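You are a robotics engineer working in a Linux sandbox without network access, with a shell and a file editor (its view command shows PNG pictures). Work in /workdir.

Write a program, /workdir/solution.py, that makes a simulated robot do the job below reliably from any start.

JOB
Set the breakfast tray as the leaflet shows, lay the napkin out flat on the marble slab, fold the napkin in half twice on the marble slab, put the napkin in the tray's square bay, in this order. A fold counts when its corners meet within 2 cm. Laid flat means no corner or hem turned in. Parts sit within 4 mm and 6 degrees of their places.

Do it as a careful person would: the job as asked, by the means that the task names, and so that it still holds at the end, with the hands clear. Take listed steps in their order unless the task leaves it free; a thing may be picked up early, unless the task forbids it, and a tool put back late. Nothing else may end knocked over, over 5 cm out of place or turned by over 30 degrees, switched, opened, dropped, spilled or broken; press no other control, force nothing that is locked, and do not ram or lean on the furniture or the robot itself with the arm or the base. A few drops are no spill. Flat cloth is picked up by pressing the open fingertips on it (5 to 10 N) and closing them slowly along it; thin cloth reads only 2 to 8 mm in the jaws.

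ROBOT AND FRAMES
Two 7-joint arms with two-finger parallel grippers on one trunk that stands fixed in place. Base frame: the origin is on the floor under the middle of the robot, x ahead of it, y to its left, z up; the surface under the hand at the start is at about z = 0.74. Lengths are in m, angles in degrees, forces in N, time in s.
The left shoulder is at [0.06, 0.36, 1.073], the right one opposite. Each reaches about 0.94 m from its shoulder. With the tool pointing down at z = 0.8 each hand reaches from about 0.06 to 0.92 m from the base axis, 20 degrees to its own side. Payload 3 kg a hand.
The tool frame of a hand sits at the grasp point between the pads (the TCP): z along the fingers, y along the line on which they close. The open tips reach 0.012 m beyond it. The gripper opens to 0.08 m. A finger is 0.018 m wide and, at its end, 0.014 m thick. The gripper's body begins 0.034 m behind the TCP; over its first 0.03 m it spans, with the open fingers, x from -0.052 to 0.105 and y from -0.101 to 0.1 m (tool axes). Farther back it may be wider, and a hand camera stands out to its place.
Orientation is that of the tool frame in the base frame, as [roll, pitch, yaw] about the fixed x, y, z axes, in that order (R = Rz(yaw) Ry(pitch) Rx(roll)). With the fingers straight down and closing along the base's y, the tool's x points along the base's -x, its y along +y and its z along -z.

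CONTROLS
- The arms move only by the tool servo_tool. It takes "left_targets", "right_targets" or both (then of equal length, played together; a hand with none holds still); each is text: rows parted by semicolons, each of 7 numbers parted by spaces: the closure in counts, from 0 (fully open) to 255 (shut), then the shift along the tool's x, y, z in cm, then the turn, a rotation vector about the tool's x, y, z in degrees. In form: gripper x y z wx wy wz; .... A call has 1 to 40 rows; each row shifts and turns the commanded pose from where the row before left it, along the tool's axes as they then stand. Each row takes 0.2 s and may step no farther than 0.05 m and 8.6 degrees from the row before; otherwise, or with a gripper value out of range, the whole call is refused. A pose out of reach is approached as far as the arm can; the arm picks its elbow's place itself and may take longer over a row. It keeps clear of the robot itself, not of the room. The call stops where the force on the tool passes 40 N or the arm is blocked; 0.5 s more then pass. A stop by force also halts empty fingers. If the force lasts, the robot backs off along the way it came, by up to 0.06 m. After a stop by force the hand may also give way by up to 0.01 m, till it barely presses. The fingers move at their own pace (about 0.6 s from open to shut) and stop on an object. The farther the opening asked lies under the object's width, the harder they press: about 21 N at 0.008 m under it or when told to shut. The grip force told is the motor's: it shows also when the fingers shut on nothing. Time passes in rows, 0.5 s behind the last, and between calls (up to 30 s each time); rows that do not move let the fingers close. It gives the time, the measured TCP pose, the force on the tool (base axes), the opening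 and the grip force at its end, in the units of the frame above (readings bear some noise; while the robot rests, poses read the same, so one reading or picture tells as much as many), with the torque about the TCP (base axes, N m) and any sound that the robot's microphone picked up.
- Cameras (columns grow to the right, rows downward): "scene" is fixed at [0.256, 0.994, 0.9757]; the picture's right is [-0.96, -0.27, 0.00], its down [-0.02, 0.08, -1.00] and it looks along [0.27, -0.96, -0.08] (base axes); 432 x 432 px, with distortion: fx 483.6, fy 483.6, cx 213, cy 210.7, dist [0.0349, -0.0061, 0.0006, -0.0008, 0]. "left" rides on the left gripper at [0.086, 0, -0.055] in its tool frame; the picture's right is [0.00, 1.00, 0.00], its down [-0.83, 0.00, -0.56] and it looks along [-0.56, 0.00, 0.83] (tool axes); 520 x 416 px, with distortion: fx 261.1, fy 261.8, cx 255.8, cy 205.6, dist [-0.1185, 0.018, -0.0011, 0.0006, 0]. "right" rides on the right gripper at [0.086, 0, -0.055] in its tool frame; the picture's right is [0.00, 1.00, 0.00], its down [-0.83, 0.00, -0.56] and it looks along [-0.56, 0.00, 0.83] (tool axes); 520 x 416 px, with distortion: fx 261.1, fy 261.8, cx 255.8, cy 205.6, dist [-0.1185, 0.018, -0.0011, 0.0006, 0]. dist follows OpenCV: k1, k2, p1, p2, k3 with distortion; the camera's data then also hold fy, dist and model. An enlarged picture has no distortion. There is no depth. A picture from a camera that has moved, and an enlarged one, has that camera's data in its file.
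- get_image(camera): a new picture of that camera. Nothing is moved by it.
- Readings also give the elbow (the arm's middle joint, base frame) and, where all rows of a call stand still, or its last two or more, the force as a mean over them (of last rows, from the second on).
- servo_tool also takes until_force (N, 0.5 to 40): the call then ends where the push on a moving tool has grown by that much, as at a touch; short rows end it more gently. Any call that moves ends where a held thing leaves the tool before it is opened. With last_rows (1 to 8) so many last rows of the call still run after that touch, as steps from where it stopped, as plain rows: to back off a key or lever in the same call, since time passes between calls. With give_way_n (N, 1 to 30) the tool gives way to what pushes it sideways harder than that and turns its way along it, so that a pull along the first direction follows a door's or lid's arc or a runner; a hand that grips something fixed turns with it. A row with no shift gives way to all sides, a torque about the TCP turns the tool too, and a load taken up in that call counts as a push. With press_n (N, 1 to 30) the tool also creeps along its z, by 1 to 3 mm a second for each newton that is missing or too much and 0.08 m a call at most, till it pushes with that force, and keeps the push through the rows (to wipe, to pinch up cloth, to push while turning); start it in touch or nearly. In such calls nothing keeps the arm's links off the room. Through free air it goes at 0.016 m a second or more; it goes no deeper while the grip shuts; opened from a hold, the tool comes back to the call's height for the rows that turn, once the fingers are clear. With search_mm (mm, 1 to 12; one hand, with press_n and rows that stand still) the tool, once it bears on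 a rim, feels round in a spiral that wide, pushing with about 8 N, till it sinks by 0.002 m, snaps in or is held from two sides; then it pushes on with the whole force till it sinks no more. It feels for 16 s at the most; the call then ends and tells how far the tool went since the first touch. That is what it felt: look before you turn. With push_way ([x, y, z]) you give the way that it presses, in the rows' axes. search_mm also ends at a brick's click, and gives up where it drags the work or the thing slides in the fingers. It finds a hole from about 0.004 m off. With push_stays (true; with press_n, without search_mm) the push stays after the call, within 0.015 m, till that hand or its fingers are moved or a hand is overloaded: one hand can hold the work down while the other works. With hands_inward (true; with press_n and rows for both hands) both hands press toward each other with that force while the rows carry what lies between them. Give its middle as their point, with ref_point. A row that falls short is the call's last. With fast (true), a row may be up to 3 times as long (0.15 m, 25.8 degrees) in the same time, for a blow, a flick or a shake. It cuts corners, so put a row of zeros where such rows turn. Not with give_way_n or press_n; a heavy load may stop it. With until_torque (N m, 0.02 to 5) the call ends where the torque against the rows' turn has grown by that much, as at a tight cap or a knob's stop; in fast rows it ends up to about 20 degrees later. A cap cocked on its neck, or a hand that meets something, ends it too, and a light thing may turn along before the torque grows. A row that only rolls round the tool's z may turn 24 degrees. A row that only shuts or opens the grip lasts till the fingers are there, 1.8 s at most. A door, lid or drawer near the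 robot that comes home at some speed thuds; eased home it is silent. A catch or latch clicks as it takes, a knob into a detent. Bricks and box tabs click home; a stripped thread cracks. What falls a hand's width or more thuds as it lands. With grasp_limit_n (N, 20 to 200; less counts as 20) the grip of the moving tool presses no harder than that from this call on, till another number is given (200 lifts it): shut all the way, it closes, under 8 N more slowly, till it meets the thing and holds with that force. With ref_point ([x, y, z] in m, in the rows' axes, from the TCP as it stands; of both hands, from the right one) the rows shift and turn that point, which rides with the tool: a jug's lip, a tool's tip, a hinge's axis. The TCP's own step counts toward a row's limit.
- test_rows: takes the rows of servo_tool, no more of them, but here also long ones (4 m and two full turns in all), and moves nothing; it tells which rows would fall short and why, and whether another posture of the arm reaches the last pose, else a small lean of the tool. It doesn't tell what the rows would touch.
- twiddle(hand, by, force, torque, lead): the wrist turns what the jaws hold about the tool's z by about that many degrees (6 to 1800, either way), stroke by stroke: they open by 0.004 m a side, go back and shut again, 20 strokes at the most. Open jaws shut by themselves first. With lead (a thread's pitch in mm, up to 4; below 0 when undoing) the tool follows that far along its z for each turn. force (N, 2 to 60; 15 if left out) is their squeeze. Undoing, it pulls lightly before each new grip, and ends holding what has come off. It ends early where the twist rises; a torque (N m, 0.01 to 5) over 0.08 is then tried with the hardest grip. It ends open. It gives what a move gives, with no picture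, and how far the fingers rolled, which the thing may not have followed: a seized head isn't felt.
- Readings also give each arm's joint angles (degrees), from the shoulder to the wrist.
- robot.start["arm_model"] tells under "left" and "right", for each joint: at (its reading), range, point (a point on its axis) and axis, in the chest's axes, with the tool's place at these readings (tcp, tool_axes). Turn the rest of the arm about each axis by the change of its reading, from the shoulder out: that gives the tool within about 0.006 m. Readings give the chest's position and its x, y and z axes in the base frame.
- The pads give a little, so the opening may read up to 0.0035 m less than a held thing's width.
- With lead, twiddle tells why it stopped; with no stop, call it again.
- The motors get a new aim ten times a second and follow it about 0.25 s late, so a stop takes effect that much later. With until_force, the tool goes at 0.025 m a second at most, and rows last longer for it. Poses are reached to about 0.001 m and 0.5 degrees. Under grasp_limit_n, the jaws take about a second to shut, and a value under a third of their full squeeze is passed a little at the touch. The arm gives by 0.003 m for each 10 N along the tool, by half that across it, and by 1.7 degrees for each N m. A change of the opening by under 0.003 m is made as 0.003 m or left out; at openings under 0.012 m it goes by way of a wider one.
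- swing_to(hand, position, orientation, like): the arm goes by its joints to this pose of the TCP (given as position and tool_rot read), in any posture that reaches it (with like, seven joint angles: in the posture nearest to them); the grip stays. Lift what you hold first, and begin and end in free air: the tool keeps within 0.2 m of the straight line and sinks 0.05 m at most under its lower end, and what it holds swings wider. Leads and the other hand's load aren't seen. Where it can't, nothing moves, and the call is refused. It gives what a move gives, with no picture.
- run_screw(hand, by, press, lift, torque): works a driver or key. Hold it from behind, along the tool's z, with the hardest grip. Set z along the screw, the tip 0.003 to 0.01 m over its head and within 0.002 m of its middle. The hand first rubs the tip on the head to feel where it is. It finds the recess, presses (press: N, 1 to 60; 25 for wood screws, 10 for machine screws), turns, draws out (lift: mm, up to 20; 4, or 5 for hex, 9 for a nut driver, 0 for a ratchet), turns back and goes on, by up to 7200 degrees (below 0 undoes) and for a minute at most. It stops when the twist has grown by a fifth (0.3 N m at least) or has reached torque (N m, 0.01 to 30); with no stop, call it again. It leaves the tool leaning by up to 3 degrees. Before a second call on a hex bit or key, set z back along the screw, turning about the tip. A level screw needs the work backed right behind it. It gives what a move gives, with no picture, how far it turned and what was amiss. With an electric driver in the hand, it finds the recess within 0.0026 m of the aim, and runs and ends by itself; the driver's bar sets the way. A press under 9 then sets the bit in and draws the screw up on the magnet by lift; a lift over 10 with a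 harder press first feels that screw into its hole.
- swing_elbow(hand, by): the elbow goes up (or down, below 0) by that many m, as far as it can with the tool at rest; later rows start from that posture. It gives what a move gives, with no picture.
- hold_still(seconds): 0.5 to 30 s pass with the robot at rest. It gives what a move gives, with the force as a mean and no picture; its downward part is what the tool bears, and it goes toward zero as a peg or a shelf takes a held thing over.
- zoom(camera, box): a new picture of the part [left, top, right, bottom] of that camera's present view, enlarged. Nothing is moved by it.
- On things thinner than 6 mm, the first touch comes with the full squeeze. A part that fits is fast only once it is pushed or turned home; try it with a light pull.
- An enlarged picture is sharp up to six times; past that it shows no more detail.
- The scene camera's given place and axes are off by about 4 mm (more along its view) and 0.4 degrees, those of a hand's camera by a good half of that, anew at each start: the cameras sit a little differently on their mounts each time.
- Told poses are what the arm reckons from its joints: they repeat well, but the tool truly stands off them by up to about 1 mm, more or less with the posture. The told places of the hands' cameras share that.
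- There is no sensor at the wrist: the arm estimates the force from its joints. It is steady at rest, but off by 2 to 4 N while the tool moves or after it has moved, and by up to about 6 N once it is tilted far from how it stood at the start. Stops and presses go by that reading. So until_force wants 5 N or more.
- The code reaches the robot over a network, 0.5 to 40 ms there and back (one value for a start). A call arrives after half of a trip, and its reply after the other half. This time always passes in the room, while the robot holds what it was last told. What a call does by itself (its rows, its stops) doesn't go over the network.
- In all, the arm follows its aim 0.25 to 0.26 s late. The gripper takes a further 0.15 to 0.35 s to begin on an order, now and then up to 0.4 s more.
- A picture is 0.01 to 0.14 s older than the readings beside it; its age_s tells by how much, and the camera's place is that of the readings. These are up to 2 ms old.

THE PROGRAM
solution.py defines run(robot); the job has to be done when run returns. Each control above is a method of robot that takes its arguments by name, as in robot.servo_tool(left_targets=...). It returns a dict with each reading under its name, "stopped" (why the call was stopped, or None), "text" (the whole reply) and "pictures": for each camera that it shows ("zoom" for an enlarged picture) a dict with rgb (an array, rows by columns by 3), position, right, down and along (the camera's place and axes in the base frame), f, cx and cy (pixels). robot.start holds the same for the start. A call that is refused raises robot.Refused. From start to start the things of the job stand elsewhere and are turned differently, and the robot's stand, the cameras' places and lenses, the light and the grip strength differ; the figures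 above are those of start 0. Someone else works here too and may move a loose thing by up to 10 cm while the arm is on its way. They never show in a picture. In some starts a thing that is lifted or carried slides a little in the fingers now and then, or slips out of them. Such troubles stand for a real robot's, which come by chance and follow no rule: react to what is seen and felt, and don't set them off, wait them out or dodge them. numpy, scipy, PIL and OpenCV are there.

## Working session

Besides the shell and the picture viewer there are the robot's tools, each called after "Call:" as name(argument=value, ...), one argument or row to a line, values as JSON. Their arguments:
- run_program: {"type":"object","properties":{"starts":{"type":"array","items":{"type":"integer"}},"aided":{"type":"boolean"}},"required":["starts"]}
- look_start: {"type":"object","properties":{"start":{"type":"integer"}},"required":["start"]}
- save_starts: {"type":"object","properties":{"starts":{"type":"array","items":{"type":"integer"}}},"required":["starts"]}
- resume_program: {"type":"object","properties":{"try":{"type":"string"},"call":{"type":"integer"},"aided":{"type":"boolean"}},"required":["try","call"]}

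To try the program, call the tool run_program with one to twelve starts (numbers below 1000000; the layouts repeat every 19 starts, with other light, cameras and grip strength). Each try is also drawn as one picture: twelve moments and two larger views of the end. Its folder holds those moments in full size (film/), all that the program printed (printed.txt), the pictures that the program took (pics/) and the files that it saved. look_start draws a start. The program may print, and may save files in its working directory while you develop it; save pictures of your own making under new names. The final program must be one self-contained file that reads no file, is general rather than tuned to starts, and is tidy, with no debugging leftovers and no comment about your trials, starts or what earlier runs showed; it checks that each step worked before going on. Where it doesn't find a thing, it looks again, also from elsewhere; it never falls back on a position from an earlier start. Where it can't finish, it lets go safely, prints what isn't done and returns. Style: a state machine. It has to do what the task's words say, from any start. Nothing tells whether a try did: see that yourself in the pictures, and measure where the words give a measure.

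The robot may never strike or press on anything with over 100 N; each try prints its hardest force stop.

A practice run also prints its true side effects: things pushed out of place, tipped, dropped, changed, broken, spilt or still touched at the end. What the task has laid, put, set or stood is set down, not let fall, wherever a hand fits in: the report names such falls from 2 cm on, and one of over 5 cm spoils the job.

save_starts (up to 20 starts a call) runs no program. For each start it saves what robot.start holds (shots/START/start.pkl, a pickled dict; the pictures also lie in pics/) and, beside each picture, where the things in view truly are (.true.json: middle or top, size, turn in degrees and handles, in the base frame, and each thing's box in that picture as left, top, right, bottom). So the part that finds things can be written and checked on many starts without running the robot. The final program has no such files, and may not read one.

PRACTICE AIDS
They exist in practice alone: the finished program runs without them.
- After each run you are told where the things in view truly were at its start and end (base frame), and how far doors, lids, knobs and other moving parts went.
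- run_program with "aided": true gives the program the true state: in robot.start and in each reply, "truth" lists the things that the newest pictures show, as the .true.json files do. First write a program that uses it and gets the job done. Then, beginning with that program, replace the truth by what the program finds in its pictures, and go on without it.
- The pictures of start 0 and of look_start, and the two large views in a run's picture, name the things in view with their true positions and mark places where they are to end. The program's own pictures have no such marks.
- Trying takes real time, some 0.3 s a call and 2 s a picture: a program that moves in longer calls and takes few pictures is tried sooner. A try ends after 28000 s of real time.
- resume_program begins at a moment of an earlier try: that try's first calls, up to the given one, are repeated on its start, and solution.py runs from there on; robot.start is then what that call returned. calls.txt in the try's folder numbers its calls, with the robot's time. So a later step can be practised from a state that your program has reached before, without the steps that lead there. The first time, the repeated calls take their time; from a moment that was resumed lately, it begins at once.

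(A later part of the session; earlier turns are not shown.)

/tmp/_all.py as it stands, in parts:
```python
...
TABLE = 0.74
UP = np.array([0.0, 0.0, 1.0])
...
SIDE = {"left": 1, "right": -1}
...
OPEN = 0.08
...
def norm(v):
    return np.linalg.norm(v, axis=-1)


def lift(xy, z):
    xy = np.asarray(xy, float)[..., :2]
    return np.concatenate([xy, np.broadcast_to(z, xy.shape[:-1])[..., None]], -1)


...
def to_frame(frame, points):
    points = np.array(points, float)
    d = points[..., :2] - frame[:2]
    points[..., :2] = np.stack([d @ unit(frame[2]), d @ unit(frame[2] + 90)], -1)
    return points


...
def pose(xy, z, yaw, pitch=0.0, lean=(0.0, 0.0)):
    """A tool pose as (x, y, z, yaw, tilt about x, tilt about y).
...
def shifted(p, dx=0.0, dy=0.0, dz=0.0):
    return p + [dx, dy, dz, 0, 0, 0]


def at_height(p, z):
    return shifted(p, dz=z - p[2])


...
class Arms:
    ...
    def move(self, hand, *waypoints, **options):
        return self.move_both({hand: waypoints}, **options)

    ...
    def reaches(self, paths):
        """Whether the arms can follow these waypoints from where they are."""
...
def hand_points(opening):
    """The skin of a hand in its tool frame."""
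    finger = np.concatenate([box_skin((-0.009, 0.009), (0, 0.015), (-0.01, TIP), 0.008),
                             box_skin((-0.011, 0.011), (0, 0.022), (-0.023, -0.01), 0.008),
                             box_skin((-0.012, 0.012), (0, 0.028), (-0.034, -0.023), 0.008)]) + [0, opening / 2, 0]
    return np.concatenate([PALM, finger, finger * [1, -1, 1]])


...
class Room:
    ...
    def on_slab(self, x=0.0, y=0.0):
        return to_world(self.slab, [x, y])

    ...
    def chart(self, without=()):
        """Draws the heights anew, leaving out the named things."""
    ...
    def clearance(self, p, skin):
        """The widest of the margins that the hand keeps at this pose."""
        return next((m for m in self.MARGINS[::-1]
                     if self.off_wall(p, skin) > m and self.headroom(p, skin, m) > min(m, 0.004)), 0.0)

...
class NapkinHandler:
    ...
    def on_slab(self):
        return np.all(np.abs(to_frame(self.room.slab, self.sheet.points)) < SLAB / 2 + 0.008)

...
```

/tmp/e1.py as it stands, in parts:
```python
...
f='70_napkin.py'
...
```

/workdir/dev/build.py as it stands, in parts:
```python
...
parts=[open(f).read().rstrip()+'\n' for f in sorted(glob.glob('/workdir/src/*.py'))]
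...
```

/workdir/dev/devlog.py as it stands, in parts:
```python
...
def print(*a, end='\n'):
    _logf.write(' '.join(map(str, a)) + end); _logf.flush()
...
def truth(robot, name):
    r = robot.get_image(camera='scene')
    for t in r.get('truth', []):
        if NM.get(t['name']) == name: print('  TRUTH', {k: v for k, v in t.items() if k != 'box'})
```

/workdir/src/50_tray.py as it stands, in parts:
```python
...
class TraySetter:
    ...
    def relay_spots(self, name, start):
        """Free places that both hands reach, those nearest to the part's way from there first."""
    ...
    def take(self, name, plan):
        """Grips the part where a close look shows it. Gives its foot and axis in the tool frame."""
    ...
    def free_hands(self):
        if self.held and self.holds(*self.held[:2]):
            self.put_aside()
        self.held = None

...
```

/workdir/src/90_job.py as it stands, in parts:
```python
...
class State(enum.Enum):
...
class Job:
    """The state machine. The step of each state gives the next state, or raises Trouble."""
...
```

```bash
cd /workdir && cat src/10_base.py src/40_room.py
```

```text
"""Sets the breakfast tray, lays the napkin flat, folds it twice and puts it in the tray's bay."""
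import collections
import contextlib
import copy
import enum
import itertools

import cv2
import numpy as np
from scipy import ndimage, optimize
from scipy.spatial.transform import Rotation

TABLE = 0.74
UP = np.array([0.0, 0.0, 1.0])
HANDS = ("left", "right")
SIDE = {"left": 1, "right": -1}
OTHER = {"left": "right", "right": "left"}
SHOULDER = {"left": np.array([0.06, 0.36]), "right": np.array([0.06, -0.36])}
WRIST_RANGE = {"left": (-195, 105), "right": (-105, 195)}
OPEN = 0.08
TIP = 0.012
CAMERA_AT = np.array([0.0855, 0.0, -0.054])
CAMERA_PITCH = 34.0


class Trouble(Exception):
    """A step did not work out."""


# ---------------------------------------------------------------- geometry

def unit(degrees):
    a = np.radians(degrees)
    return np.stack([np.cos(a), np.sin(a)], -1)


def bearing(v):
    v = np.asarray(v)
    return np.degrees(np.arctan2(v[..., 1], v[..., 0]))


def wrap(degrees, period=360.0):
    return (degrees + period / 2) % period - period / 2


def norm(v):
    return np.linalg.norm(v, axis=-1)


def lift(xy, z):
    xy = np.asarray(xy, float)[..., :2]
    return np.concatenate([xy, np.broadcast_to(z, xy.shape[:-1])[..., None]], -1)


def to_world(frame, points):
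    """Points given in a planar frame (x, y, heading) as points of the base frame."""
    points = np.array(points, float)
    points[..., :2] = frame[:2] + points[..., :1] * unit(frame[2]) + points[..., 1:2] * unit(frame[2] + 90)
    return points


def to_frame(frame, points):
    points = np.array(points, float)
    d = points[..., :2] - frame[:2]
    points[..., :2] = np.stack([d @ unit(frame[2]), d @ unit(frame[2] + 90)], -1)
    return points


def turned(v, about, degrees):
    return Rotation.from_rotvec(np.multiply(about, degrees), degrees=True).apply(v)


def pose(xy, z, yaw, pitch=0.0, lean=(0.0, 0.0)):
    """A tool pose as (x, y, z, yaw, tilt about x, tilt about y).

    Yaw is the way the camera faces. Pitch tilts the wrist that way, about the closing line; lean tilts it
    toward a direction of the base frame, by the vector's length in degrees.
    """
    toward = pitch * unit(yaw) + lean
    return np.array([xy[0], xy[1], z, yaw, -toward[1], toward[0]], float)


def shifted(p, dx=0.0, dy=0.0, dz=0.0):
    return p + [dx, dy, dz, 0, 0, 0]


def at_height(p, z):
    return shifted(p, dz=z - p[2])


def axes(p):
    tilt = Rotation.from_rotvec([p[4], p[5], 0], degrees=True)
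    return (tilt * Rotation.from_euler("z", p[3], degrees=True)).as_matrix() @ np.diag([-1.0, 1.0, -1.0])


def pose_from(position, rot, near_yaw):
    matrix = Rotation.from_euler("xyz", rot, degrees=True).as_matrix()
    up = -matrix[:, 2]
    axis = np.cross([0, 0, 1], up)
    tilt = axis / max(norm(axis), 1e-9) * np.arccos(np.clip(up[2], -1, 1))
    yaw = bearing(-(Rotation.from_rotvec(-tilt).as_matrix() @ matrix)[:, 0])
    return np.array([*position, near_yaw + wrap(yaw - near_yaw), *np.degrees(tilt[:2])])


def viewpoint(target, distance, yaw, slant=0.0):
    """The pose whose camera looks at a table point from that far, slanted from straight down."""
    p = pose((0, 0), 0, yaw, CAMERA_PITCH - slant)
    back = np.array([*(-np.sin(np.radians(slant)) * unit(yaw)), np.cos(np.radians(slant))])
    p[:3] = lift(target, TABLE) + distance * back - axes(p) @ CAMERA_AT
    return p


def wrist_allows(hand, p):
    low, high = WRIST_RANGE[hand]
    return low <= p[3] - bearing(p[:2] - SHOULDER[hand]) <= high


# ---------------------------------------------------------------- pictures

def box_points(x, y, z):
    return np.array([[a, b, c] for a in x for b in y for c in z])


class View:
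    """A picture of a hand camera with its place, corrected by that camera's calibration.

    Its tones are the logs of red over green and of green over blue, both zero on marble, and of the brightness.
    """

    def __init__(self, picture, tool, opening, correction, white):
        self.rgb, self.white = picture["rgb"], white
        self.size = np.array(self.rgb.shape[1::-1])
        self.focal = np.array([picture["f"], picture.get("fy", picture["f"])])
        self.middle = np.array([picture["cx"], picture["cy"]])
        self.dist = np.array(picture.get("dist", np.zeros(5)), float)
        self.told_position = np.array(picture["position"], float)
        self.told_axes = np.array([picture["right"], picture["down"], picture["along"]], float).T
        self.tool, self.opening, self.floor = tool, opening, 0.0
        self.correct(correction)
        self.free = self._unhidden()
        log = np.log(cv2.GaussianBlur(self.rgb.astype(np.float32), (0, 0), 0.9) + 8)
        red, green, blue = np.moveaxis(log, -1, 0)
        self.tones = np.float32(np.stack([red - green - white[0], green - blue - white[1], log.mean(-1)], -1))

    def correct(self, correction):
        """Applies a shift and a turn of the camera on its mount, and a shift in the base frame."""
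        self.correction = correction
        self.position = self.told_position + self.told_axes @ correction[:3] + correction[6:]
        self.axes = self.told_axes @ Rotation.from_rotvec(correction[3:6]).as_matrix()

    def project(self, points):
        d = np.float32((np.asarray(points) - self.position) @ self.axes)
        depth = np.maximum(d[..., 2], 1e-3)
        x, y = np.clip(d[..., 0] / depth, -2, 2), np.clip(d[..., 1] / depth, -2, 2)
        k1, k2, p1, p2, _ = self.dist.tolist()
        r2 = x * x + y * y
        k = 1 + k1 * r2 + k2 * r2 * r2
        bent = [x * k + 2 * p1 * x * y + p2 * (r2 + 2 * x * x), y * k + p1 * (r2 + 2 * y * y) + 2 * p2 * x * y]
        return np.stack(bent, -1) * self.focal + self.middle

    def ground(self, pixels, z=TABLE):
        """Where the rays of these pixels meet the level z."""
        flat = ((np.asarray(pixels, float) - self.middle) / self.focal).reshape(-1, 1, 2)
        rays = lift(cv2.undistortPoints(flat, np.eye(3), self.dist)[:, 0], 1.0) @ self.axes.T
        return (self.position + rays * ((z - self.position[2]) / rays[:, 2:]))[:, :2]

    def _unhidden(self):
        """The pixels that the hand's own fingers and body leave free."""
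        free = np.ones(self.rgb.shape[:2], np.uint8)
        gap = self.opening / 2
        blocks = [box_points((-0.03, 0.022), (y, y + 0.04), (-0.04, -0.032)) for y in np.arange(-0.1, 0.09, 0.04)]
        for s in (-1, 1):
            pad = box_points((-0.011, 0.011), (s * (gap - 0.002), s * (gap + 0.016)), (-0.009, 0.014))
            root = box_points((-0.012, 0.012), (s * (gap + 0.004), s * (gap + 0.028)), (-0.04, -0.026))
            blocks += [pad, np.vstack([pad[::2], root])]
        for block in blocks:
            self._hide(free, self.tool[:3] + block @ axes(self.tool).T)
        free[[0, -1]] = free[:, [0, -1]] = 0
        return free

    def _hide(self, free, points):
        cv2.fillConvexPoly(free, cv2.convexHull(np.round(self.project(points)).astype(np.int32)), 0)

    def behind(self, bodies, floor=0.0):
        """The same view without what lies under the floor, or what these bodies, each given by its points, cover."""
        view = copy.copy(self)
        view.free, view.floor = self.free.copy(), floor
        for points in bodies:
            self._hide(view.free, points)
        return view

    def sample(self, image, pixels, border=cv2.BORDER_REPLICATE):
        flat = np.asarray(pixels, np.float32).reshape(-1, 2)
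        padded = np.pad(flat, ((0, -len(flat) % 512), (0, 0))).reshape(-1, 512, 2)
        values = cv2.remap(image, padded, None, cv2.INTER_LINEAR, borderMode=border)
        return values.reshape(-1, *image.shape[2:])[:len(flat)].reshape(*pixels.shape[:-1], *image.shape[2:])

    def sees(self, pixels):
        return self.sample(self.free, pixels, cv2.BORDER_CONSTANT) > 0

    def tones_at(self, points):
        """The tones at these points, and which of the points are in sight."""
        pixels = self.project(points)
        return self.sample(self.tones, pixels), self.sees(pixels) & (points[..., 2] > self.floor)

    def contrast(self, points, normals, reach, sharp=False):
        """How plainly an edge shows across each point, from 0 to 1, and which of the points are in sight.

        With sharp, what goes on changing outside the edge, as in soft shade or in print, does not count.
        """
        weights = np.float32([2.5, 2.0, 1.0])
        (inner, seen), (outer, seen_too) = (self.tones_at(points + s * reach * normals) for s in (-1, 1))
        step = norm((inner - outer) * weights)
        noise = norm((self.tones_at(points + 3 * reach * normals)[0] - outer) * weights) if sharp else 0.0
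        return (step - noise) / (step + noise + 0.15), seen & seen_too


def make_grid(low, high, step):
    x, y = (np.arange(a, b + step / 2, step) for a, b in zip(low, high))
    return np.stack(np.meshgrid(x, y, indexing="ij"), -1)


# ---------------------------------------------------------------- the arms

def counts(opening):
    return int(round(np.clip(255 * (1 - opening / OPEN), 0, 255)))


class Arms:
    """Moves the hands to poses of the base frame and takes their pictures."""

    def __init__(self, robot):
        self.robot = robot
        self.reading = robot.start
        self.aim = {hand: np.zeros(6) for hand in HANDS}
        self.aim = {hand: self.measured(hand) for hand in HANDS}
        self.closure = {hand: counts(self.opening(hand)) for hand in HANDS}
        self.correction = {hand: np.zeros(9) for hand in HANDS}
        self.white = {hand: np.array([0.11, 0.12]) for hand in HANDS}
        self.lens = {}

    def measured(self, hand):
        return pose_from(self.reading[hand + "_position"], self.reading[hand + "_tool_rot"], self.aim[hand][3])

    def opening(self, hand):
        return self.reading[hand + "_grip_width"]

    def force(self, hand):
        return np.array(self.reading.get(hand + "_mean force", self.reading[hand + "_force"]))

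    def _track(self, paths, step, turn):
        """The poses, row by row, that take each hand through its waypoints in step with the other."""
        tracks = {hand: [self.aim[hand]] for hand in paths}
        for goals in zip(*paths.values()):
            spans = [goal - track[-1] for goal, track in zip(goals, tracks.values())]
            n = max(max(norm(s[:3]) / step, np.hypot(s[3], norm(s[4:])) * 1.15 / turn) for s in spans)
            n = max(1, int(np.ceil(n - 1e-6)))
            for span, track in zip(spans, tracks.values()):
                start = track[-1]
                track += [start + span * (i + 1) / n for i in range(n)]
        return tracks

    def _rows(self, hand, track, closure=None):
        """The rows of a track, in the course of which the fingers go evenly to the closure, if one is given."""
        rows = []
        closures = np.linspace(self.closure[hand], self.closure[hand] if closure is None else closure, len(track))
        for a, b, fingers in zip(track, track[1:], closures[1:]):
            shift = axes(a).T @ (b[:3] - a[:3]) * 100
            turn = Rotation.from_matrix(axes(a).T @ axes(b)).as_rotvec(degrees=True)
            rows.append(f"{fingers:.0f} " + " ".join(f"{v:.4f}" for v in (*shift, *turn)))
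        return rows

    def _servo(self, rows, **options):
        self.reading = self.robot.servo_tool(**{h + "_targets": ";".join(r) for h, r in rows.items()}, **options)
        if "40 N" in (self.reading["stopped"] or ""): print("HARD", self.reading["clock"], options, self.reading["stopped"][:150])  #dev
        return self.reading["stopped"]

    def move_both(self, paths, step=0.045, turn=8.4, settle=0, **options):
        """Runs the waypoints of one hand or both. Tells why the move ended early, or None."""
        tracks = self._track(paths, step, turn)
        tracks = {hand: track + [track[-1]] * settle for hand, track in tracks.items()}
        for first in range(0, len(next(iter(tracks.values()))) - 1, 40):
            part = {hand: track[first:first + 41] for hand, track in tracks.items()}
            stopped = self._servo({hand: self._rows(hand, track) for hand, track in part.items()}, **options)
            for hand, track in part.items():
                self.aim[hand] = track[-1]
                miss = self.measured(hand) - track[-1]
                if stopped or norm(miss[:3]) > 0.003 or norm(miss[3:]) > 1.5:
                    self.aim[hand] = self.measured(hand)
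                if not stopped and (norm(miss[:3]) > 0.012 or norm(miss[3:]) > 5):
                    stopped = "fell short"
                    print("SHORT", hand, miss, track[-1], [l for l in self.reading["text"].split("\n") if "reach" in l or hand + "_joint" in l])  #dev
            if stopped:
                return stopped
        return None

    def move(self, hand, *waypoints, **options):
        return self.move_both({hand: waypoints}, **options)

    def twist(self, hand):
        """How far the upper arm or the forearm is rolled out of the arm's upright plane."""
        return np.abs(self.reading[hand + "_joint angles"])[[2, 4]].max()

    def raise_elbow(self, hand):
        if self.twist(hand) > 25:
            print("  elbow", hand, self.reading[hand + "_joint angles"], self.reading["clock"], end=" ")  #dev
            with contextlib.suppress(self.robot.Refused):
                self.reading = self.robot.swing_elbow(hand=hand, by=0.2)
            print("->", self.reading[hand + "_joint angles"], self.reading["clock"], np.round((self.measured(hand) - self.aim[hand]) * [1000, 1000, 1000, 1, 1, 1], 1))  #dev

    def swing(self, hand, goal, roll=0.0):
        """Goes to the goal by the joints, into the posture with the elbow upright and the forearm rolled that far."""
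        rot = Rotation.from_matrix(axes(goal)).as_euler("xyz", degrees=True)
        s, aside = SIDE[hand], float(bearing(goal[:2] - SHOULDER[hand]))
        like = [-s * aside, 0, 0, 145, roll, 40, s * (float(goal[3]) - aside) - roll]
        try:
            self.reading = self.robot.swing_to(hand=hand, position=goal[:3].tolist(), orientation=rot.tolist(), like=like)
        except self.robot.Refused as refusal:
            raise Trouble(f"the {hand} arm finds no way back") from refusal
        self.aim[hand] = goal.copy()
        self.aim[hand] = self.measured(hand)
        print("  SWING", hand, self.aim[hand], self.reading[hand + "_joint angles"])  #dev

    def home_in(self, hand, goal, tolerance=0.0006):
        """Takes out what a free hand's measured pose still lacks of the goal."""
        for _ in range(3):
            miss = goal - self.measured(hand)
            if norm(miss[:3]) < tolerance and norm(miss[3:]) < 0.6:
                break
            if self.move(hand, self.aim[hand] + miss, settle=1):
                return
        self.aim[hand] = goal.copy()

    def reaches(self, paths):
        """Whether the arms can follow these waypoints from where they are."""
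        if not all(wrist_allows(hand, p) for hand, path in paths.items() for p in path):
            return False
        tracks = self._track(paths, 0.15, 30)
        rows = {hand + "_targets": ";".join(self._rows(hand, track)) for hand, track in tracks.items()}
        try:
            return "fall short" not in self.robot.test_rows(**rows)["text"]
        except self.robot.Refused:
            return False

    def set_opening(self, hand, opening):
        """The opening that the next move goes to."""
        self.closure[hand] = counts(opening)

    def grip(self, hands, *openings, **options):
        """Takes the fingers of these hands through the openings while the arms stand still."""
        for hand in hands:
            self.set_opening(hand, openings[-1])
        return self._servo({hand: [f"{counts(w)} 0 0 0 0 0 0" for w in openings] for hand in hands}, **options)

    def move_fingers(self, goals, opening, steps, **options):
        """Takes the fingers evenly to that opening while their hands move to the goals."""
        rows = {hand: self._rows(hand, np.linspace(self.aim[hand], goal, steps + 1), counts(opening))
                for hand, goal in goals.items()}
        for hand, goal in goals.items():
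            self.set_opening(hand, opening)
            rows[hand] += self._rows(hand, [goal] * 3)
        stopped = self._servo(rows, **options)
        for hand, goal in goals.items():
            self.aim[hand] = self.measured(hand) if stopped or options else goal
        return stopped

    def look(self, hand):
        picture = self.robot.get_image(camera=hand)["pictures"][hand]
        return View(picture, self.measured(hand), self.opening(hand), self.correction[hand], self.white[hand])

    def zoom(self, hand, points):
        """An enlarged picture that takes in these points, as far as the camera sees them."""
        whole = self.lens.get(hand) or self.look(hand)
        self.lens[hand] = whole
        tool = self.measured(hand)
        in_tool = (np.reshape(points, (-1, 3)) - tool[:3]) @ axes(tool)
        pixels = whole.project(whole.tool[:3] + in_tool @ axes(whole.tool).T)
        low, high = np.clip(pixels.min(0), 0, whole.size), np.clip(pixels.max(0), 0, whole.size)
        span = whole.size * np.clip(np.max((high - low) / whole.size), 0.17, 1.0)
        corner = np.clip((low + high - span) / 2, 0, whole.size - span)
        box = [int(v) for v in (*corner, *(corner + span))]
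        picture = self.robot.zoom(camera=hand, box=box)["pictures"]["zoom"]
        return View(picture, tool, self.opening(hand), self.correction[hand], self.white[hand])

# ---------------------------------------------------------------- the room and the way through it

def box_skin(x, y, z, gap=0.011):
    ticks = [np.linspace(*side, int(abs(side[1] - side[0]) / gap) + 2) for side in (x, y, z)]
    points = np.stack(np.meshgrid(*ticks, indexing="ij"), -1)
    inner = np.zeros(points.shape[:3], bool)
    inner[1:-1, 1:-1, 1:-1] = True
    return points[~inner]


PALM = np.concatenate([box_skin((-0.027, 0.027), (-0.102, 0.102), (-0.065, -0.034), 0.008),
                       box_skin((-0.033, 0.033), (-0.102, 0.102), (-0.11, -0.065)),
                       box_skin((-0.053, -0.027), (-0.018, 0.018), (-0.085, -0.046), 0.008),
                       box_skin((0.075, 0.112), (-0.015, 0.015), (-0.09, -0.05), 0.008),
                       box_skin((0.03, 0.075), (-0.006, 0.006), (-0.1, -0.068)),
                       box_skin((-0.055, 0.055), (-0.095, 0.095), (-0.16, -0.11), 0.02),
                       box_skin((-0.06, 0.06), (-0.06, 0.06), (-0.28, -0.16), 0.02)])


def hand_points(opening):
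    """The skin of a hand in its tool frame."""
    finger = np.concatenate([box_skin((-0.009, 0.009), (0, 0.015), (-0.01, TIP), 0.008),
                             box_skin((-0.011, 0.011), (0, 0.022), (-0.023, -0.01), 0.008),
                             box_skin((-0.012, 0.012), (0, 0.028), (-0.034, -0.023), 0.008)]) + [0, opening / 2, 0]
    return np.concatenate([PALM, finger, finger * [1, -1, 1]])


def arm_strain(hand, p):
    """Zero where the arm is at ease in this pose; it grows as the arm is stretched or folded, to 1 at its limit."""
    stretch = norm(p[:3] - 0.21 * axes(p)[:, 2] - lift(SHOULDER[hand], 1.073))
    folded = norm(p[:2] - 0.3 * axes(p)[:2, 2] - SHOULDER[hand])
    return max((stretch - 0.72) / 0.08, (0.38 - folded) / 0.13, 0.0)


class Room:
    """Where the things stand, and the heights that a hand has to stay above."""

    CELL = 0.0025
    LOW, HIGH = np.array([0.1, -0.9]), np.array([1.15, 0.9])
    MARGINS = (0.003, 0.006, 0.01, 0.015, 0.022)
    WALL = 0.393

    def __init__(self):
        self.slab = self.tray = self.leaflet = None
        self.parts = {}
        self.napkin, self.napkin_height = np.zeros((0, 2)), 0.055
        self.busy_hand = np.zeros((0, 3))
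        self.grid = make_grid(self.LOW, self.HIGH, self.CELL)
        self.relief = {}

    def on_slab(self, x=0.0, y=0.0):
        return to_world(self.slab, [x, y])

    def cells(self, points):
        index = np.round((points[..., :2] - self.LOW) / self.CELL).astype(int)
        return tuple(np.clip(index[..., i], 0, self.grid.shape[i] - 1) for i in (0, 1))

    def under_leaflet(self, points, margin=0.0):
        x, y = np.moveaxis(to_frame(self.leaflet, points[..., :2]), -1, 0)
        return (x > -margin) & (x < LEAFLET_DEPTH + margin) & (np.abs(y) < LEAFLET_WIDTH / 2 + margin)

    def chart(self, without=()):
        """Draws the heights anew, leaving out the named things."""
        top = np.full(self.grid.shape[:2], TABLE, np.float32)

        def raise_to(where, z):
            np.maximum(top, np.where(where, z, 0), out=top)

        x, y = np.moveaxis(to_frame(self.slab, self.grid), -1, 0)
        beside = (y > 0.475) | (y < -0.49)
        raise_to(beside & (x > -0.2), TABLE + 0.075)
        raise_to(beside & (x > 0.1), np.minimum(TABLE + (x - 0.1) * 1.88, 1.01))
        x, y = np.moveaxis(to_frame(self.leaflet, self.grid), -1, 0)
        raise_to(self.under_leaflet(self.grid), TABLE + np.minimum(x / LEAFLET_RISE[0], LEAFLET_FACE) * LEAFLET_RISE[2])
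        x, y = np.abs(np.moveaxis(to_frame(self.tray, self.grid), -1, 0))
        on_tray = (x < TRAY[0] / 2) & (y < TRAY[1] / 2)
        in_bay = np.abs(to_frame(self.tray, self.grid) - BAY).max(-1) < BAY_SIDE / 2
        raise_to(on_tray, np.where(in_bay, TRAY_FLOOR, DECK))
        raise_to(on_tray & (x > TRAY[0] / 2 - 0.01) & (y < 0.042), 0.773)
        if "napkin" not in without:
            cloth = np.zeros(top.shape, np.uint8)
            cloth[self.cells(self.napkin)] = 1
            raise_to(cv2.dilate(cloth, np.ones((3, 3))) > 0, TABLE + self.napkin_height)
        hand = np.zeros_like(top)
        np.maximum.at(hand, self.cells(self.busy_hand), self.busy_hand[:, 2])
        raise_to(True, cv2.morphologyEx(hand, cv2.MORPH_CLOSE, np.ones((9, 9))))
        for name, (foot, axis) in self.parts.items():
            if name not in without:
                shape = SHAPES[name]
                along = np.linspace(0, shape.height, 12)
                for h, r in zip(along, shape.radius_at(along)):
                    centre = foot + axis * h
                    patch = tuple(slice(max(i - 13, 0), i + 14) for i in self.cells(centre))
                    disc = norm(self.grid[patch] - centre[:2]) < r + 0.001
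                    top[patch] = np.maximum(top[patch], disc * (centre[2] + r * norm(axis[:2])))
        for margin in self.MARGINS:
            size = 2 * round(margin / self.CELL) + 1
            self.relief[margin] = cv2.dilate(top, cv2.getStructuringElement(cv2.MORPH_ELLIPSE, (size, size)))

    def headroom(self, p, skin, margin):
        """How far a hand's skin at this pose is above whatever lies within that margin of it."""
        points = p[:3] + skin @ axes(p).T
        return np.min(points[:, 2] - self.relief[margin][self.cells(points)])

    def off_wall(self, p, skin):
        return self.slab[0] + self.WALL - p[0] - np.max(skin @ axes(p)[0])

    def clearance(self, p, skin):
        """The widest of the margins that the hand keeps at this pose."""
        return next((m for m in self.MARGINS[::-1]
                     if self.off_wall(p, skin) > m and self.headroom(p, skin, m) > min(m, 0.004)), 0.0)

    def routes(self, start, goal, skin, floor):
        """Ways from one pose to another that skim over everything, the lowest and shortest first."""
        middle = (start + goal) / 2
        vias = [[]] + [[np.append(self.on_slab(x, y), middle[2:])] for x in (-0.17, -0.08, 0.0, 0.08)
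                       for y in to_frame(self.slab, middle[:2])[1] + np.array([-0.1, 0.0, 0.1])]
        vias += [[np.append(middle[:2], start[2:])], [np.append(middle[:2], goal[2:])]]
        found = []
        for via in vias:
            track = [start]
            for a, b in zip([start, *via], [*via, goal]):
                n = int(max(norm((b - a)[:2]) / 0.023, norm((b - a)[3:]) / 7)) + 1
                track += list(np.linspace(a, b, n + 1)[1:])
            track = np.array(track)
            gaps = [self.off_wall(p, skin) for p in track]
            if min(gaps) < min(0.015, gaps[0], gaps[-1]) - 0.001:
                continue
            need = np.array([p[2] - self.headroom(p, skin, 0.022) + 0.011 for p in track])
            need = ndimage.maximum_filter1d(np.maximum(need, floor), 3)
            run = np.append(0, np.cumsum(norm(np.diff(track[:, :2], axis=0)) + 1e-4))
            need[[0, -1]] = np.maximum(need[[0, -1]], [start[2], goal[2]])
            track[:, 2] = np.max(need - 0.8 * np.abs(run - run[:, None]), 1)
            if floor > TABLE + 0.11:
                track[:, 2] = np.maximum(track[:, 2], np.linspace(start[2], goal[2], len(track)))
            cost = np.sum(track[:, 2] - floor + 0.012)
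            found.append((cost, [track[0], *track, track[-1], goal] if track[0, 2] > start[2] + 0.004 else [*track[1:], goal]))
        return [path for _, path in sorted(found, key=lambda item: item[0])]


class Cell:
    """The arms in the room: moves that keep clear of things, and looks at them."""

    CRUISE = TABLE + 0.13

    def __init__(self, robot):
        self.arms, self.room = Arms(robot), Room()

    @staticmethod
    def parking(hand):
        return pose((0.42, 0.56 * SIDE[hand]), 1.07, 0)

    def travel(self, hand, goal, skin=None, floor=CRUISE):
        """Takes a hand to the goal over everything charted. False where the arm has no way there."""
        arms = self.arms
        if not wrist_allows(hand, goal):
            return False
        if skin is None:
            skin = hand_points(max(arms.opening(hand), OPEN * (1 - arms.closure[hand] / 255)))
        for path in self.room.routes(arms.aim[hand], goal, skin, floor)[:4]:
            stride, highest = max(3, len(path) // 10), np.argmax([p[2] for p in path])
            if arms.reaches({hand: path[highest % stride:-1:stride] + [goal]}):
                stopped = arms.move(hand, *path, step=0.03, settle=2)
                if stopped:
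                    raise Trouble(f"the {hand} hand was stopped on its way ({stopped})")
                arms.raise_elbow(hand)
                return True
        return False

    def park(self, hand):
        """Takes the hand out of the way and the arm to its usual posture."""
        arms, goal = self.arms, self.parking(hand)
        if norm((arms.aim[hand] - goal)[:3]) > 0.02:
            self.room.chart()
            if not self.travel(hand, goal):
                x, y, z, yaw = arms.aim[hand][:4]
                arms.move(hand, at_height(arms.aim[hand], max(z, TABLE + 0.1)), pose((max(x, 0.4), y), 1.05, yaw))
                arms.swing(hand, goal)
            elif arms.twist(hand) > 30:
                arms.swing(hand, goal)

    @contextlib.contextmanager
    def keeping_off(self, hand):
        """Charts that hand for as long as the other one works beside it."""
        p = self.arms.aim[hand]
        self.room.busy_hand = p[:3] + hand_points(0) @ axes(p).T
        self.room.chart()
        try:
            yield
        finally:
            self.room.busy_hand = np.zeros((0, 3))
            self.room.chart()

    def view(self, hand, target, distance, yaw, slant):
        """A picture of the target from about that direction, or None where the arm cannot get there."""
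        self.park(OTHER[hand])
        self.arms.set_opening(hand, OPEN)
        for nearer, flatter, turn in ((1, 0, 0), (1, 12, 0), (0.85, 20, 0), (0.85, 12, 25), (0.85, 12, -25)):
            p = viewpoint(target, distance * nearer, yaw + turn, slant + flatter)
            if self.room.clearance(p, hand_points(OPEN)) > 0.02 and self.travel(hand, p):
                return self.arms.look(hand)
        return None

    def views(self, hand, *spots):
        """Pictures of slab places, each given as x, y, distance, yaw and slant."""
        views = [self.view(hand, self.room.on_slab(x, y), *way) for x, y, *way in spots]
        return [view for view in views if view]
```

```bash
cd /workdir && cat src/30_parts.py dev/devlog.py dev/build.py dev/notray.py
```

```text
# ---------------------------------------------------------------- finding the round parts

Find = collections.namedtuple("Find", "foot axis score")


class Shape:
    """A round part: its profile (radius, height), rims and ring of holes in mm, and its colour against the marble."""

    CORE = 0.85

    def __init__(self, profile, rims, tint, tint_spread, holes=0.0):
        self.profile, self.rims = np.array(profile) / 1000, np.reshape(rims, (-1, 2)) / 1000
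        self.radius, self.height = self.profile.max(0)
        self.holes = holes / 1000
        self.tint, self.tint_spread = np.array(tint), np.array(tint_spread)
        self.skin = np.concatenate([lift(r * unit(np.arange(0, 360, 5)), z) for r, z in self.profile])
        self.outlines = np.array([self._outline(slant) for slant in range(0, 181, 2)])

    def radius_at(self, height):
        return np.interp(height, self.profile[:, 1], self.profile[:, 0])

    def body(self, foot, axis):
        """The points of the part's skin as it stands at that foot, along that axis."""
        across = np.cross(axis, [0.6, 0.8, 0.3])
        across /= norm(across)
        return foot + self.skin[::3] @ np.array([across, np.cross(axis, across), axis])

    def _outline(self, slant):
        """Points and outward normals of the edges that show from this far off the part's axis."""
        s, c = np.sin(np.radians(slant)), np.cos(np.radians(slant))
        plane = np.array([[0, 1, 0], [-c, 0, s]])
        offsets = self.skin - [0, 0, self.height / 2]
        flat = offsets @ plane.T / (0.13 - offsets @ [s, 0, c])[:, None]
        first = cv2.convexHull(flat.astype(np.float32), returnPoints=False)[:, 0]
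        second = np.roll(first, -1)
        middle = (self.skin[first] + self.skin[second]) / 2
        on_skin = norm(middle[:, :2]) < self.radius_at(middle[:, 2]) + 0.001
        run = np.append(0, np.cumsum(norm(flat[second] - flat[first]) * on_skin + 1e-12))
        at = np.interp(np.linspace(0, run[-1], 48, endpoint=False) + run[-1] / 96, run, np.arange(len(run)))
        a, b, share = first[at.astype(int)], second[at.astype(int)], (at % 1)[:, None]
        points = [self.skin[a] + share * (self.skin[b] - self.skin[a])]
        normals = [unit(bearing(flat[b] - flat[a]) - 90) @ plane]
        for r, z in self.rims:
            outward = lift(unit(np.arange(0, 360, 20)), 0.0)
            points.append(r * outward + [0, 0, z])
            normals.append(outward)
        return np.concatenate(points), np.concatenate(normals)

    def edges(self, view, feet, axis):
        """The edge points and normals of the part at each of these places, as the view has them."""
        sight = view.position - feet - axis * self.height / 2
        rise = np.sum(sight * axis, -1, keepdims=True)
        toward = sight - rise * axis + 1e-9
        slant = np.degrees(np.arctan2(norm(toward), rise[:, 0]))
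        toward /= norm(toward)[:, None]
        frames = np.stack([toward, np.cross(axis, toward), np.broadcast_to(axis, toward.shape)], 1)
        table = self.outlines[np.round(slant / 2).astype(int)] @ frames[:, None]
        return table[:, 0] + feet[:, None], table[:, 1]

    def colour_match(self, view, points, normals, feet, axis):
        """How well the colours within the outline suit the part, from 0 to 1."""
        core = (feet + axis * self.height * self.CORE)[:, None]
        inside, seen = view.tones_at(core + (points[:, :48:4] - core) * np.tile([0.3, 0.6, 0.85], 4)[:, None])
        around = view.tones_at(points[:, :48:4] + 0.006 * normals[:, :48:4])[0]
        tone = np.sum(inside * seen[..., None], 1) / np.maximum(seen.sum(1), 1)[:, None]
        tone[:, 2] -= np.median(around[..., 2], 1)
        return 1 / (1 + (norm((tone - self.tint) / self.tint_spread) / 2.2) ** 4)

    def score(self, views, feet, axis, reach, coloured=True):
        """How well the part at each of these places agrees with the views, from 0 to 1."""
        total, weight = np.zeros(len(feet)), np.zeros(len(feet))
        for view in views:
            points, normals = self.edges(view, feet, axis)
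            contrast, seen = view.contrast(points, normals, reach, sharp=coloured)
            if coloured:
                contrast, seen = contrast[:, :48], seen[:, :48]
            share = np.mean(contrast * seen, 1)
            total += share * self.colour_match(view, points, normals, feet, axis) if coloured else share
            weight += seen.mean(1)
        return total / np.maximum(weight, 0.7)

    def likely(self, views, places, rise, most):
        """The places over which some view shows about the part's colour, at that height."""
        misfit = np.full(len(places), np.inf)
        ring, core = lift(unit(np.arange(0, 360, 90)), 0.0), (places + UP * rise)[:, None]
        for view in views:
            inside, seen = view.tones_at(core + ring * self.radius * 0.6)
            around = view.tones_at(core + ring * (self.radius + 0.012))[0]
            tone = inside.mean(1) - np.median(around, 1) * [0, 0, 1]
            off = norm((tone - self.tint) / self.tint_spread)
            misfit = np.minimum(misfit, np.where(seen.all(1), off, np.inf))
        return places[np.argsort(misfit)[:most]]

    def refine(self, views, foot, axis=UP, steps=(0.001, 0.0004, 0.00015)):
        """The place near this one, on the same level, at which the edges fit best."""
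        for step in steps:
            feet = foot + lift(make_grid((-3, -3), (3, 3), 1).reshape(-1, 2) * step, 0.0)
            foot = feet[self.score(views, feet, axis, max(0.0007, 1.5 * step), coloured=False).argmax()]
        return foot

    def hole_match(self, view, feet):
        """How plainly the six dark holes show in the top of the upright part at each place, from 0 to 1."""
        rings = lift(self.holes * np.array([1, 0.4, 1.5])[:, None, None] * unit(np.arange(0, 360, 10)), self.height)
        shade = view.tones_at(feet[:, None, None] + rings)[0][..., 2].reshape(-1, 3, 6, 6)
        plain = np.concatenate([np.roll(shade[:, 0], 3, 2), shade[:, 1], shade[:, 2]], 1)
        depth = np.max(np.sort(plain, 1)[:, 1] - np.sort(shade[:, 0], 1)[:, -2], 1)
        return np.tanh(np.maximum(depth, 0) / 0.08)

    def find_close(self, view, foot):
        """Where a close view shows the upright part, within a centimetre of this place, and how well."""
        feet = foot + lift(make_grid((-0.01, -0.01), (0.01, 0.01), 0.0008).reshape(-1, 2), 0.0)
        if self.holes:
            scores = self.hole_match(view, feet)
            if scores.max() > 0.65:
                return feet[scores.argmax()], scores.max()
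        foot = self.refine([view], feet[self.score([view], feet, UP, 0.0015, coloured=False).argmax()])
        return foot, self.score([view], foot[None], UP, 0.0012, coloured=False)[0]

    def find(self, views, places):
        """The foot and axis of the upright part at the best of these places, and its score."""
        feet = self.likely(views, places, self.height * self.CORE, 1200)
        foot = self.refine(views, feet[self.score(views, feet, UP, 0.003).argmax()])
        return Find(foot, UP, self.score(views, foot[None], UP, 0.002)[0])


class Fallen(Shape):
    """The same part on its side, where its flank may show another colour.

    A lie is the place of its middle, the heading from its foot to its top, and the slope of that line.
    """

    CORE = 0.5

    def __init__(self, shape, *flank):
        vars(self).update(vars(shape))
        self.tint, self.tint_spread = np.array(flank or (shape.tint, 1.3 * shape.tint_spread))

    def foot_and_axis(self, lies):
        level, rise = np.moveaxis(unit(lies[..., 4]), -1, 0)
        axis = lift(level[..., None] * unit(lies[..., 3]), rise)
        return lies[..., :3] - axis * self.height / 2, axis

    def settle(self, views, lie, spread):
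        """The lie, about that far from the given one at the most, in which the edges fit best."""
        chance = np.random.default_rng(0)
        for step in np.geomspace(spread, 0.0004, 9):
            lies = lie + chance.normal(size=(300, 5)) * step * [1, 1, 1, 2500, 1500]
            lies[:, 2] = np.maximum(lies[:, 2], TABLE + self.radius_at(self.height / 2) - 0.002)
            scores = self.score(views, *self.foot_and_axis(lies), max(0.001, 0.8 * step), coloured=False)
            lie = lies[np.argsort(0.001 * np.abs(lies[:, 4]) - scores)[:12]].mean(0)
        return lie

    def find(self, views, places):
        """The foot and axis of the lying part at the best of these places, or on the cloth over it, and its score."""
        places = np.concatenate([places, places[::2] + 0.016 * UP])
        middles = self.likely(views, places, self.radius, 400) + UP * self.radius
        lies = np.array([[*middle, heading, 0] for middle in middles for heading in range(0, 360, 20)])
        lie = self.settle(views, lies[self.score(views, *self.foot_and_axis(lies), 0.003).argmax()], 0.003)
        foot, axis = self.foot_and_axis(lie)
        return Find(foot, axis, self.score(views, foot[None], axis, 0.002)[0])

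    def find_near(self, views, foot, axis):
        """How close views show the part that was found to lie so; it may be the other way round."""
        finds = []
        for way in (axis, -axis):
            lie = np.array([*(foot + axis * self.height / 2), bearing(way), np.degrees(np.arcsin(way[2]))])
            place = self.foot_and_axis(self.settle(views, lie, 0.005))
            finds.append(Find(*place, self.score(views, place[0][None], place[1], 0.0012, coloured=False)[0]))
        print("  lying", *[(f.foot, f.axis, round(f.score, 3)) for f in finds])  #dev
        return max(finds, key=lambda find: find.score)


CUP = [(19.8, 0), (20.5, 3), (20.7, 8), (12, 20), (19, 27), (24.3, 45), (23.5, 46)]
EGG = [(6, 0), (12, 3), (17, 9), (20.2, 16), (21.2, 23), (20.5, 32), (17.5, 41), (12, 49), (7.5, 52.5), (2, 54)]
POT = [(20, 0), (22.1, 2.5), (21.9, 35), (20.5, 41), (20.5, 51), (19.8, 52)]
SHAKER = [(13.7, 0), (15, 2), (14.8, 45), (13.9, 53.6), (9.9, 58)]
SHAPES = {
    "egg cup": Shape(CUP, [(20.4, 46)], (0.25, 1.1, -0.5), (0.07, 0.3, 0.5)),
    "egg": Shape(EGG, [], (0.25, 0.26, 0.0), (0.035, 0.04, 0.4)),
    "honey pot": Shape(POT, [], (0.19, 0.8, -0.2), (0.08, 0.16, 0.4)),
    "beaker": Shape([(22, 0), (22.7, 1.5), (27.1, 65.5), (26, 66)], [(23.6, 66)], (-0.42, -0.4, -1.1), (0.15, 0.12, 0.6)),
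    "butter pot": Shape([(15, 0), (16.3, 2), (16.8, 28)], [(13.4, 28)], (0.04, 0.44, -0.2), (0.05, 0.1, 0.3)),
    "salt shaker": Shape(SHAKER, [], (0.02, 0.02, 0.3), (0.04, 0.05, 0.3), holes=5.0),
    "pepper shaker": Shape(SHAKER, [], (0.03, 0.0, -0.65), (0.05, 0.06, 0.3)),
    "egg rest": Shape([(27, 0), (27, 18)], [(20, 18)], (0.21, 0.34, -0.45), (0.06, 0.08, 0.35)),
}
FLANKS = {"honey pot": ((0.2, 0.45, -0.1), (0.1, 0.25, 0.4)), "butter pot": ((-0.25, 0.3, -0.8), (0.15, 0.2, 0.4))}
FALLEN = {name: Fallen(shape, *FLANKS.get(name, ())) for name, shape in SHAPES.items() if name != "egg rest"}

# ---- dev only
import pickle as _pk, time as _time
_logf = open('log.txt', 'a')
np.set_printoptions(precision=4, suppress=True, linewidth=200)
NO_TRAY = globals().get('NO_TRAY', False)
def print(*a, end='\n'):
    _logf.write(' '.join(map(str, a)) + end); _logf.flush()
_N = [0]
def keep(name, view):
    _pk.dump(dict(pic=dict(rgb=view.rgb, f=view.focal[0], fy=view.focal[1], cx=view.middle[0], cy=view.middle[1], dist=view.dist, position=view.told_position,
        right=view.told_axes[:, 0], down=view.told_axes[:, 1], along=view.told_axes[:, 2]), tool=view.tool, opening=view.opening, cw=(view.correction, view.white)), open(name + '.pkl', 'wb'))
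    return view
import itertools as _it
COUNT = _it.count(100)
_run = run
def run(robot):
    import traceback
    global VARIANT
    VARIANT = VARIANTS(robot) if 'VARIANTS' in globals() else int(abs(robot.start['pictures']['scene']['position'][0]) * 1e4) if 'scene' in robot.start.get('pictures', {}) else 0
    try:
        _run(robot)
    except Exception:
        print('CRASH', traceback.format_exc())
_SEQ = _it.count(0)
_SC = {}
def snap(robot, tag, picture=True):
    if 'p' not in _SC: _SC['p'] = robot.get_image(camera='scene')['pictures']['scene']
    p = _SC['p']; c = _SC.get('S', np.array([.57, 0])); d = np.array([c[0] - .05, c[1] - .04, .8]) - p['position']
    w = d @ p['along']; x = p['cx'] + p['f'] * (d @ p['right']) / w; y = p['cy'] + p['f'] * (d @ p['down']) / w; r = p['f'] * .27 / w
    H, W = p['rgb'].shape[:2]
    r = robot.zoom(camera='scene', box=[int(max(x - r, 0)), int(max(y - .8 * r, 0)), int(min(x + r, W)), int(min(y + .8 * r, H))])
    cv2.imwrite(f's{next(_SEQ):02d}_{tag.split()[0]}.png', r['pictures']['zoom']['rgb'][..., ::-1])
    for t in r.get('truth', []):
        if 'tray' in t['name'] and 'centre' in t:
            if norm(np.subtract(_SC.setdefault('tray', t['centre']), t['centre'])) > .0015: print('TRAYMOVED', tag, _SC['tray'], t['centre']); _SC['tray'] = t['centre']
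    for t in r.get('truth', []):
        if t['name'] == 'napkin':
            print('NAP', tag, t['own_corners'], t['lies_open'], t['top_z']); return np.array(t['own_corners'])
    print('NAP', tag)
def note(view, corners=(), tag='c'):
    n = next(_SEQ); keep(f'v{n:02d}_{tag}', view); _pk.dump([tuple(c) for c in corners], open(f'c{n:02d}.pkl', 'wb'))
    print(f'  v{n:02d}', *['%d%d %.2f (%.3f %.3f %.0f)' % (*(c.kind or (9, 9)), c.score, *c.frame) for c in corners])
def fingers(n, hand, tag):
    a = n.arms; t = a.measured(hand)
    note(a.zoom(hand, t[:3] + box_points((-.01, .01), (-.03, .03), (-.01, .03)) @ axes(t).T), (), tag)
def report(robot, tag):
    T = snap(robot, tag)
    if T is not None:
        pairs = sorted((norm(T[i] - T[j]) * 1000, norm((T[i] - T[j])[:2]) * 1000) for i in range(4) for j in range(i))
        print('PAIRS', tag, ' '.join('%.0f/%.0f' % p for p in pairs), 'z', np.round((T[:, 2] - TABLE) * 1000))
def watch(job, state):
    if state.name in 'SPREAD SMOOTH HANG_OUT MIDDLE OFFER FOLD STOW CENTRE FREE_NAPKIN'.split():
        report(job.arms.robot, state.name + str(job.napkin.folds or 0))
def intool(n, tag):
    a = n.arms; T = snap(a.robot, tag)
    for h in HANDS if T is not None else ():
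        m = a.measured(h); r = (T - m[:3]) @ axes(m) * 1000
        print('  intool', h, a.opening(h), *[np.round(x, 1) for x in r if norm(x) < 45])
NM={'blue coffee beaker':'beaker','small honey pot':'honey pot','yellow egg cup':'egg cup','boiled egg':'egg','salt shaker':'salt shaker','pepper shaker':'pepper shaker','green butter pot':'butter pot','wooden egg rest':'egg rest'}
def truth(robot, name):
    r = robot.get_image(camera='scene')
    for t in r.get('truth', []):
        if NM.get(t['name']) == name: print('  TRUTH', {k: v for k, v in t.items() if k != 'box'})
import glob,sys,re
parts=[open(f).read().rstrip()+'\n' for f in sorted(glob.glob('/workdir/src/*.py'))]
src='\n\n'.join(parts)
if 'final' in sys.argv:
    src=''.join(l for l in src.splitlines(True) if not l.rstrip().endswith('#dev'))
else:
    for extra in sys.argv[1:]: src+='\n\n'+open(extra).read()
    src+='\n\n'+open('/workdir/dev/devlog.py').read()
compile(src,'solution.py','exec')
open('/workdir/solution.py','w').write(src)
print(len(src.splitlines()),'lines')
NO_TRAY = True
def sweep(job):
    room, arms, cell = job.room, job.arms, job.cell
    parts = {n: f for n, (f, _) in room.parts.items() if to_frame(room.slab, f)[1] < .30 and n != 'egg rest'}
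    room.parts = {}; room.chart(); cell.park('right')
    for n, f in sorted(parts.items(), key=lambda kv: kv[1][0]):
        arms.set_opening('left', .02)
        start = pose((f[0], f[1] - .045), TOUCH + .009, -90, 20, (-12 if f[0] > .7 else 0, 0))
        try:
            if cell.travel('left', at_height(start, TABLE + .13)):
                arms.move('left', start, step=.03, until_force=15)
                arms.move('left', shifted(start, dy=room.slab[1] + .35 - f[1]), step=.015)
                arms.move('left', at_height(arms.aim['left'], TABLE + .13))
        except Trouble as t: print('sweep', t)
```

```bash
cd /workdir && cat > dev/topple.py <<'EOF'
_find = Job.find_parts
def _toppling(self):
    global ORDER
    if self.visits[State.FIND_PARTS] > 1: return _find(self)
    _find(self)
    rng = np.random.default_rng(VARIANT)
    setter, arms, room = self.setter, self.arms, self.room
    names = list(ORDER); k = VARIANT % 7
    chosen = [names[(k + 2 * i) % 7] for i in range(3)]
    done = []
    for name in chosen:
        try:
            foot = room.parts[name][0]
            hand = "left" if to_frame(room.slab, foot)[1] > 0.05 else "right"
            spots = setter.relay_spots(name, foot)
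            plan = setter.plan(hand, name, spots) or setter.plan(hand, name, spots, cramped=True)
            if not plan: continue
            grip = setter.take(name, plan)
            for _ in range(40):
                xy = room.on_slab(rng.uniform(-.14, .04), rng.uniform(-.12, .28))
                if any(norm(xy - f[:2]) < .09 for f, _ in room.parts.values()): continue
                yaw = rng.uniform(-120, 60) * SIDE[hand]
                room.chart()
                z = TABLE + .07
                a = pose(xy, z + .03, yaw, 0); b = pose(xy, z, yaw, rng.choice([-45, 50]))
                if room.clearance(b, hand_points(OPEN)) and arms.reaches({hand: [at_height(arms.aim[hand], .9), at_height(a, .9), a, b]}): break
            arms.move(hand, at_height(arms.aim[hand], .88), at_height(a, .88), a, b, step=.03, settle=2)
            arms.grip([hand], OPEN); setter.held = None
            arms.move(hand, shifted(b, dz=.12), settle=3)
            room.parts[name] = (lift(xy, TABLE), UP)
            print('TOPPLED', name, xy, yaw); truth(arms.robot, name)
            done.append(name)
        except Trouble as t:
            print('topple', name, t); setter.free_hands()
    ORDER = tuple(n for n in ORDER if n in done or (n == 'egg cup' and 'egg' in done))
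    print('ORDER', ORDER, arms.reading['clock'])
    return State.FIND_PARTS
Job.find_parts = _toppling
Job.turn_to_napkin = lambda self: State.DONE
_setp = Job.set_part
def _capped(self):
    return State.DONE if self.arms.reading['clock'] > 800 else _setp(self)
Job.set_part = _capped
EOF
python3 dev/build.py dev/topple.py && python3 dev/lint.py
```

```text
2616 lines
undefined {'VARIANTS', 'sweep'}
unused {'__init__', '_N'}
attrs set()
```

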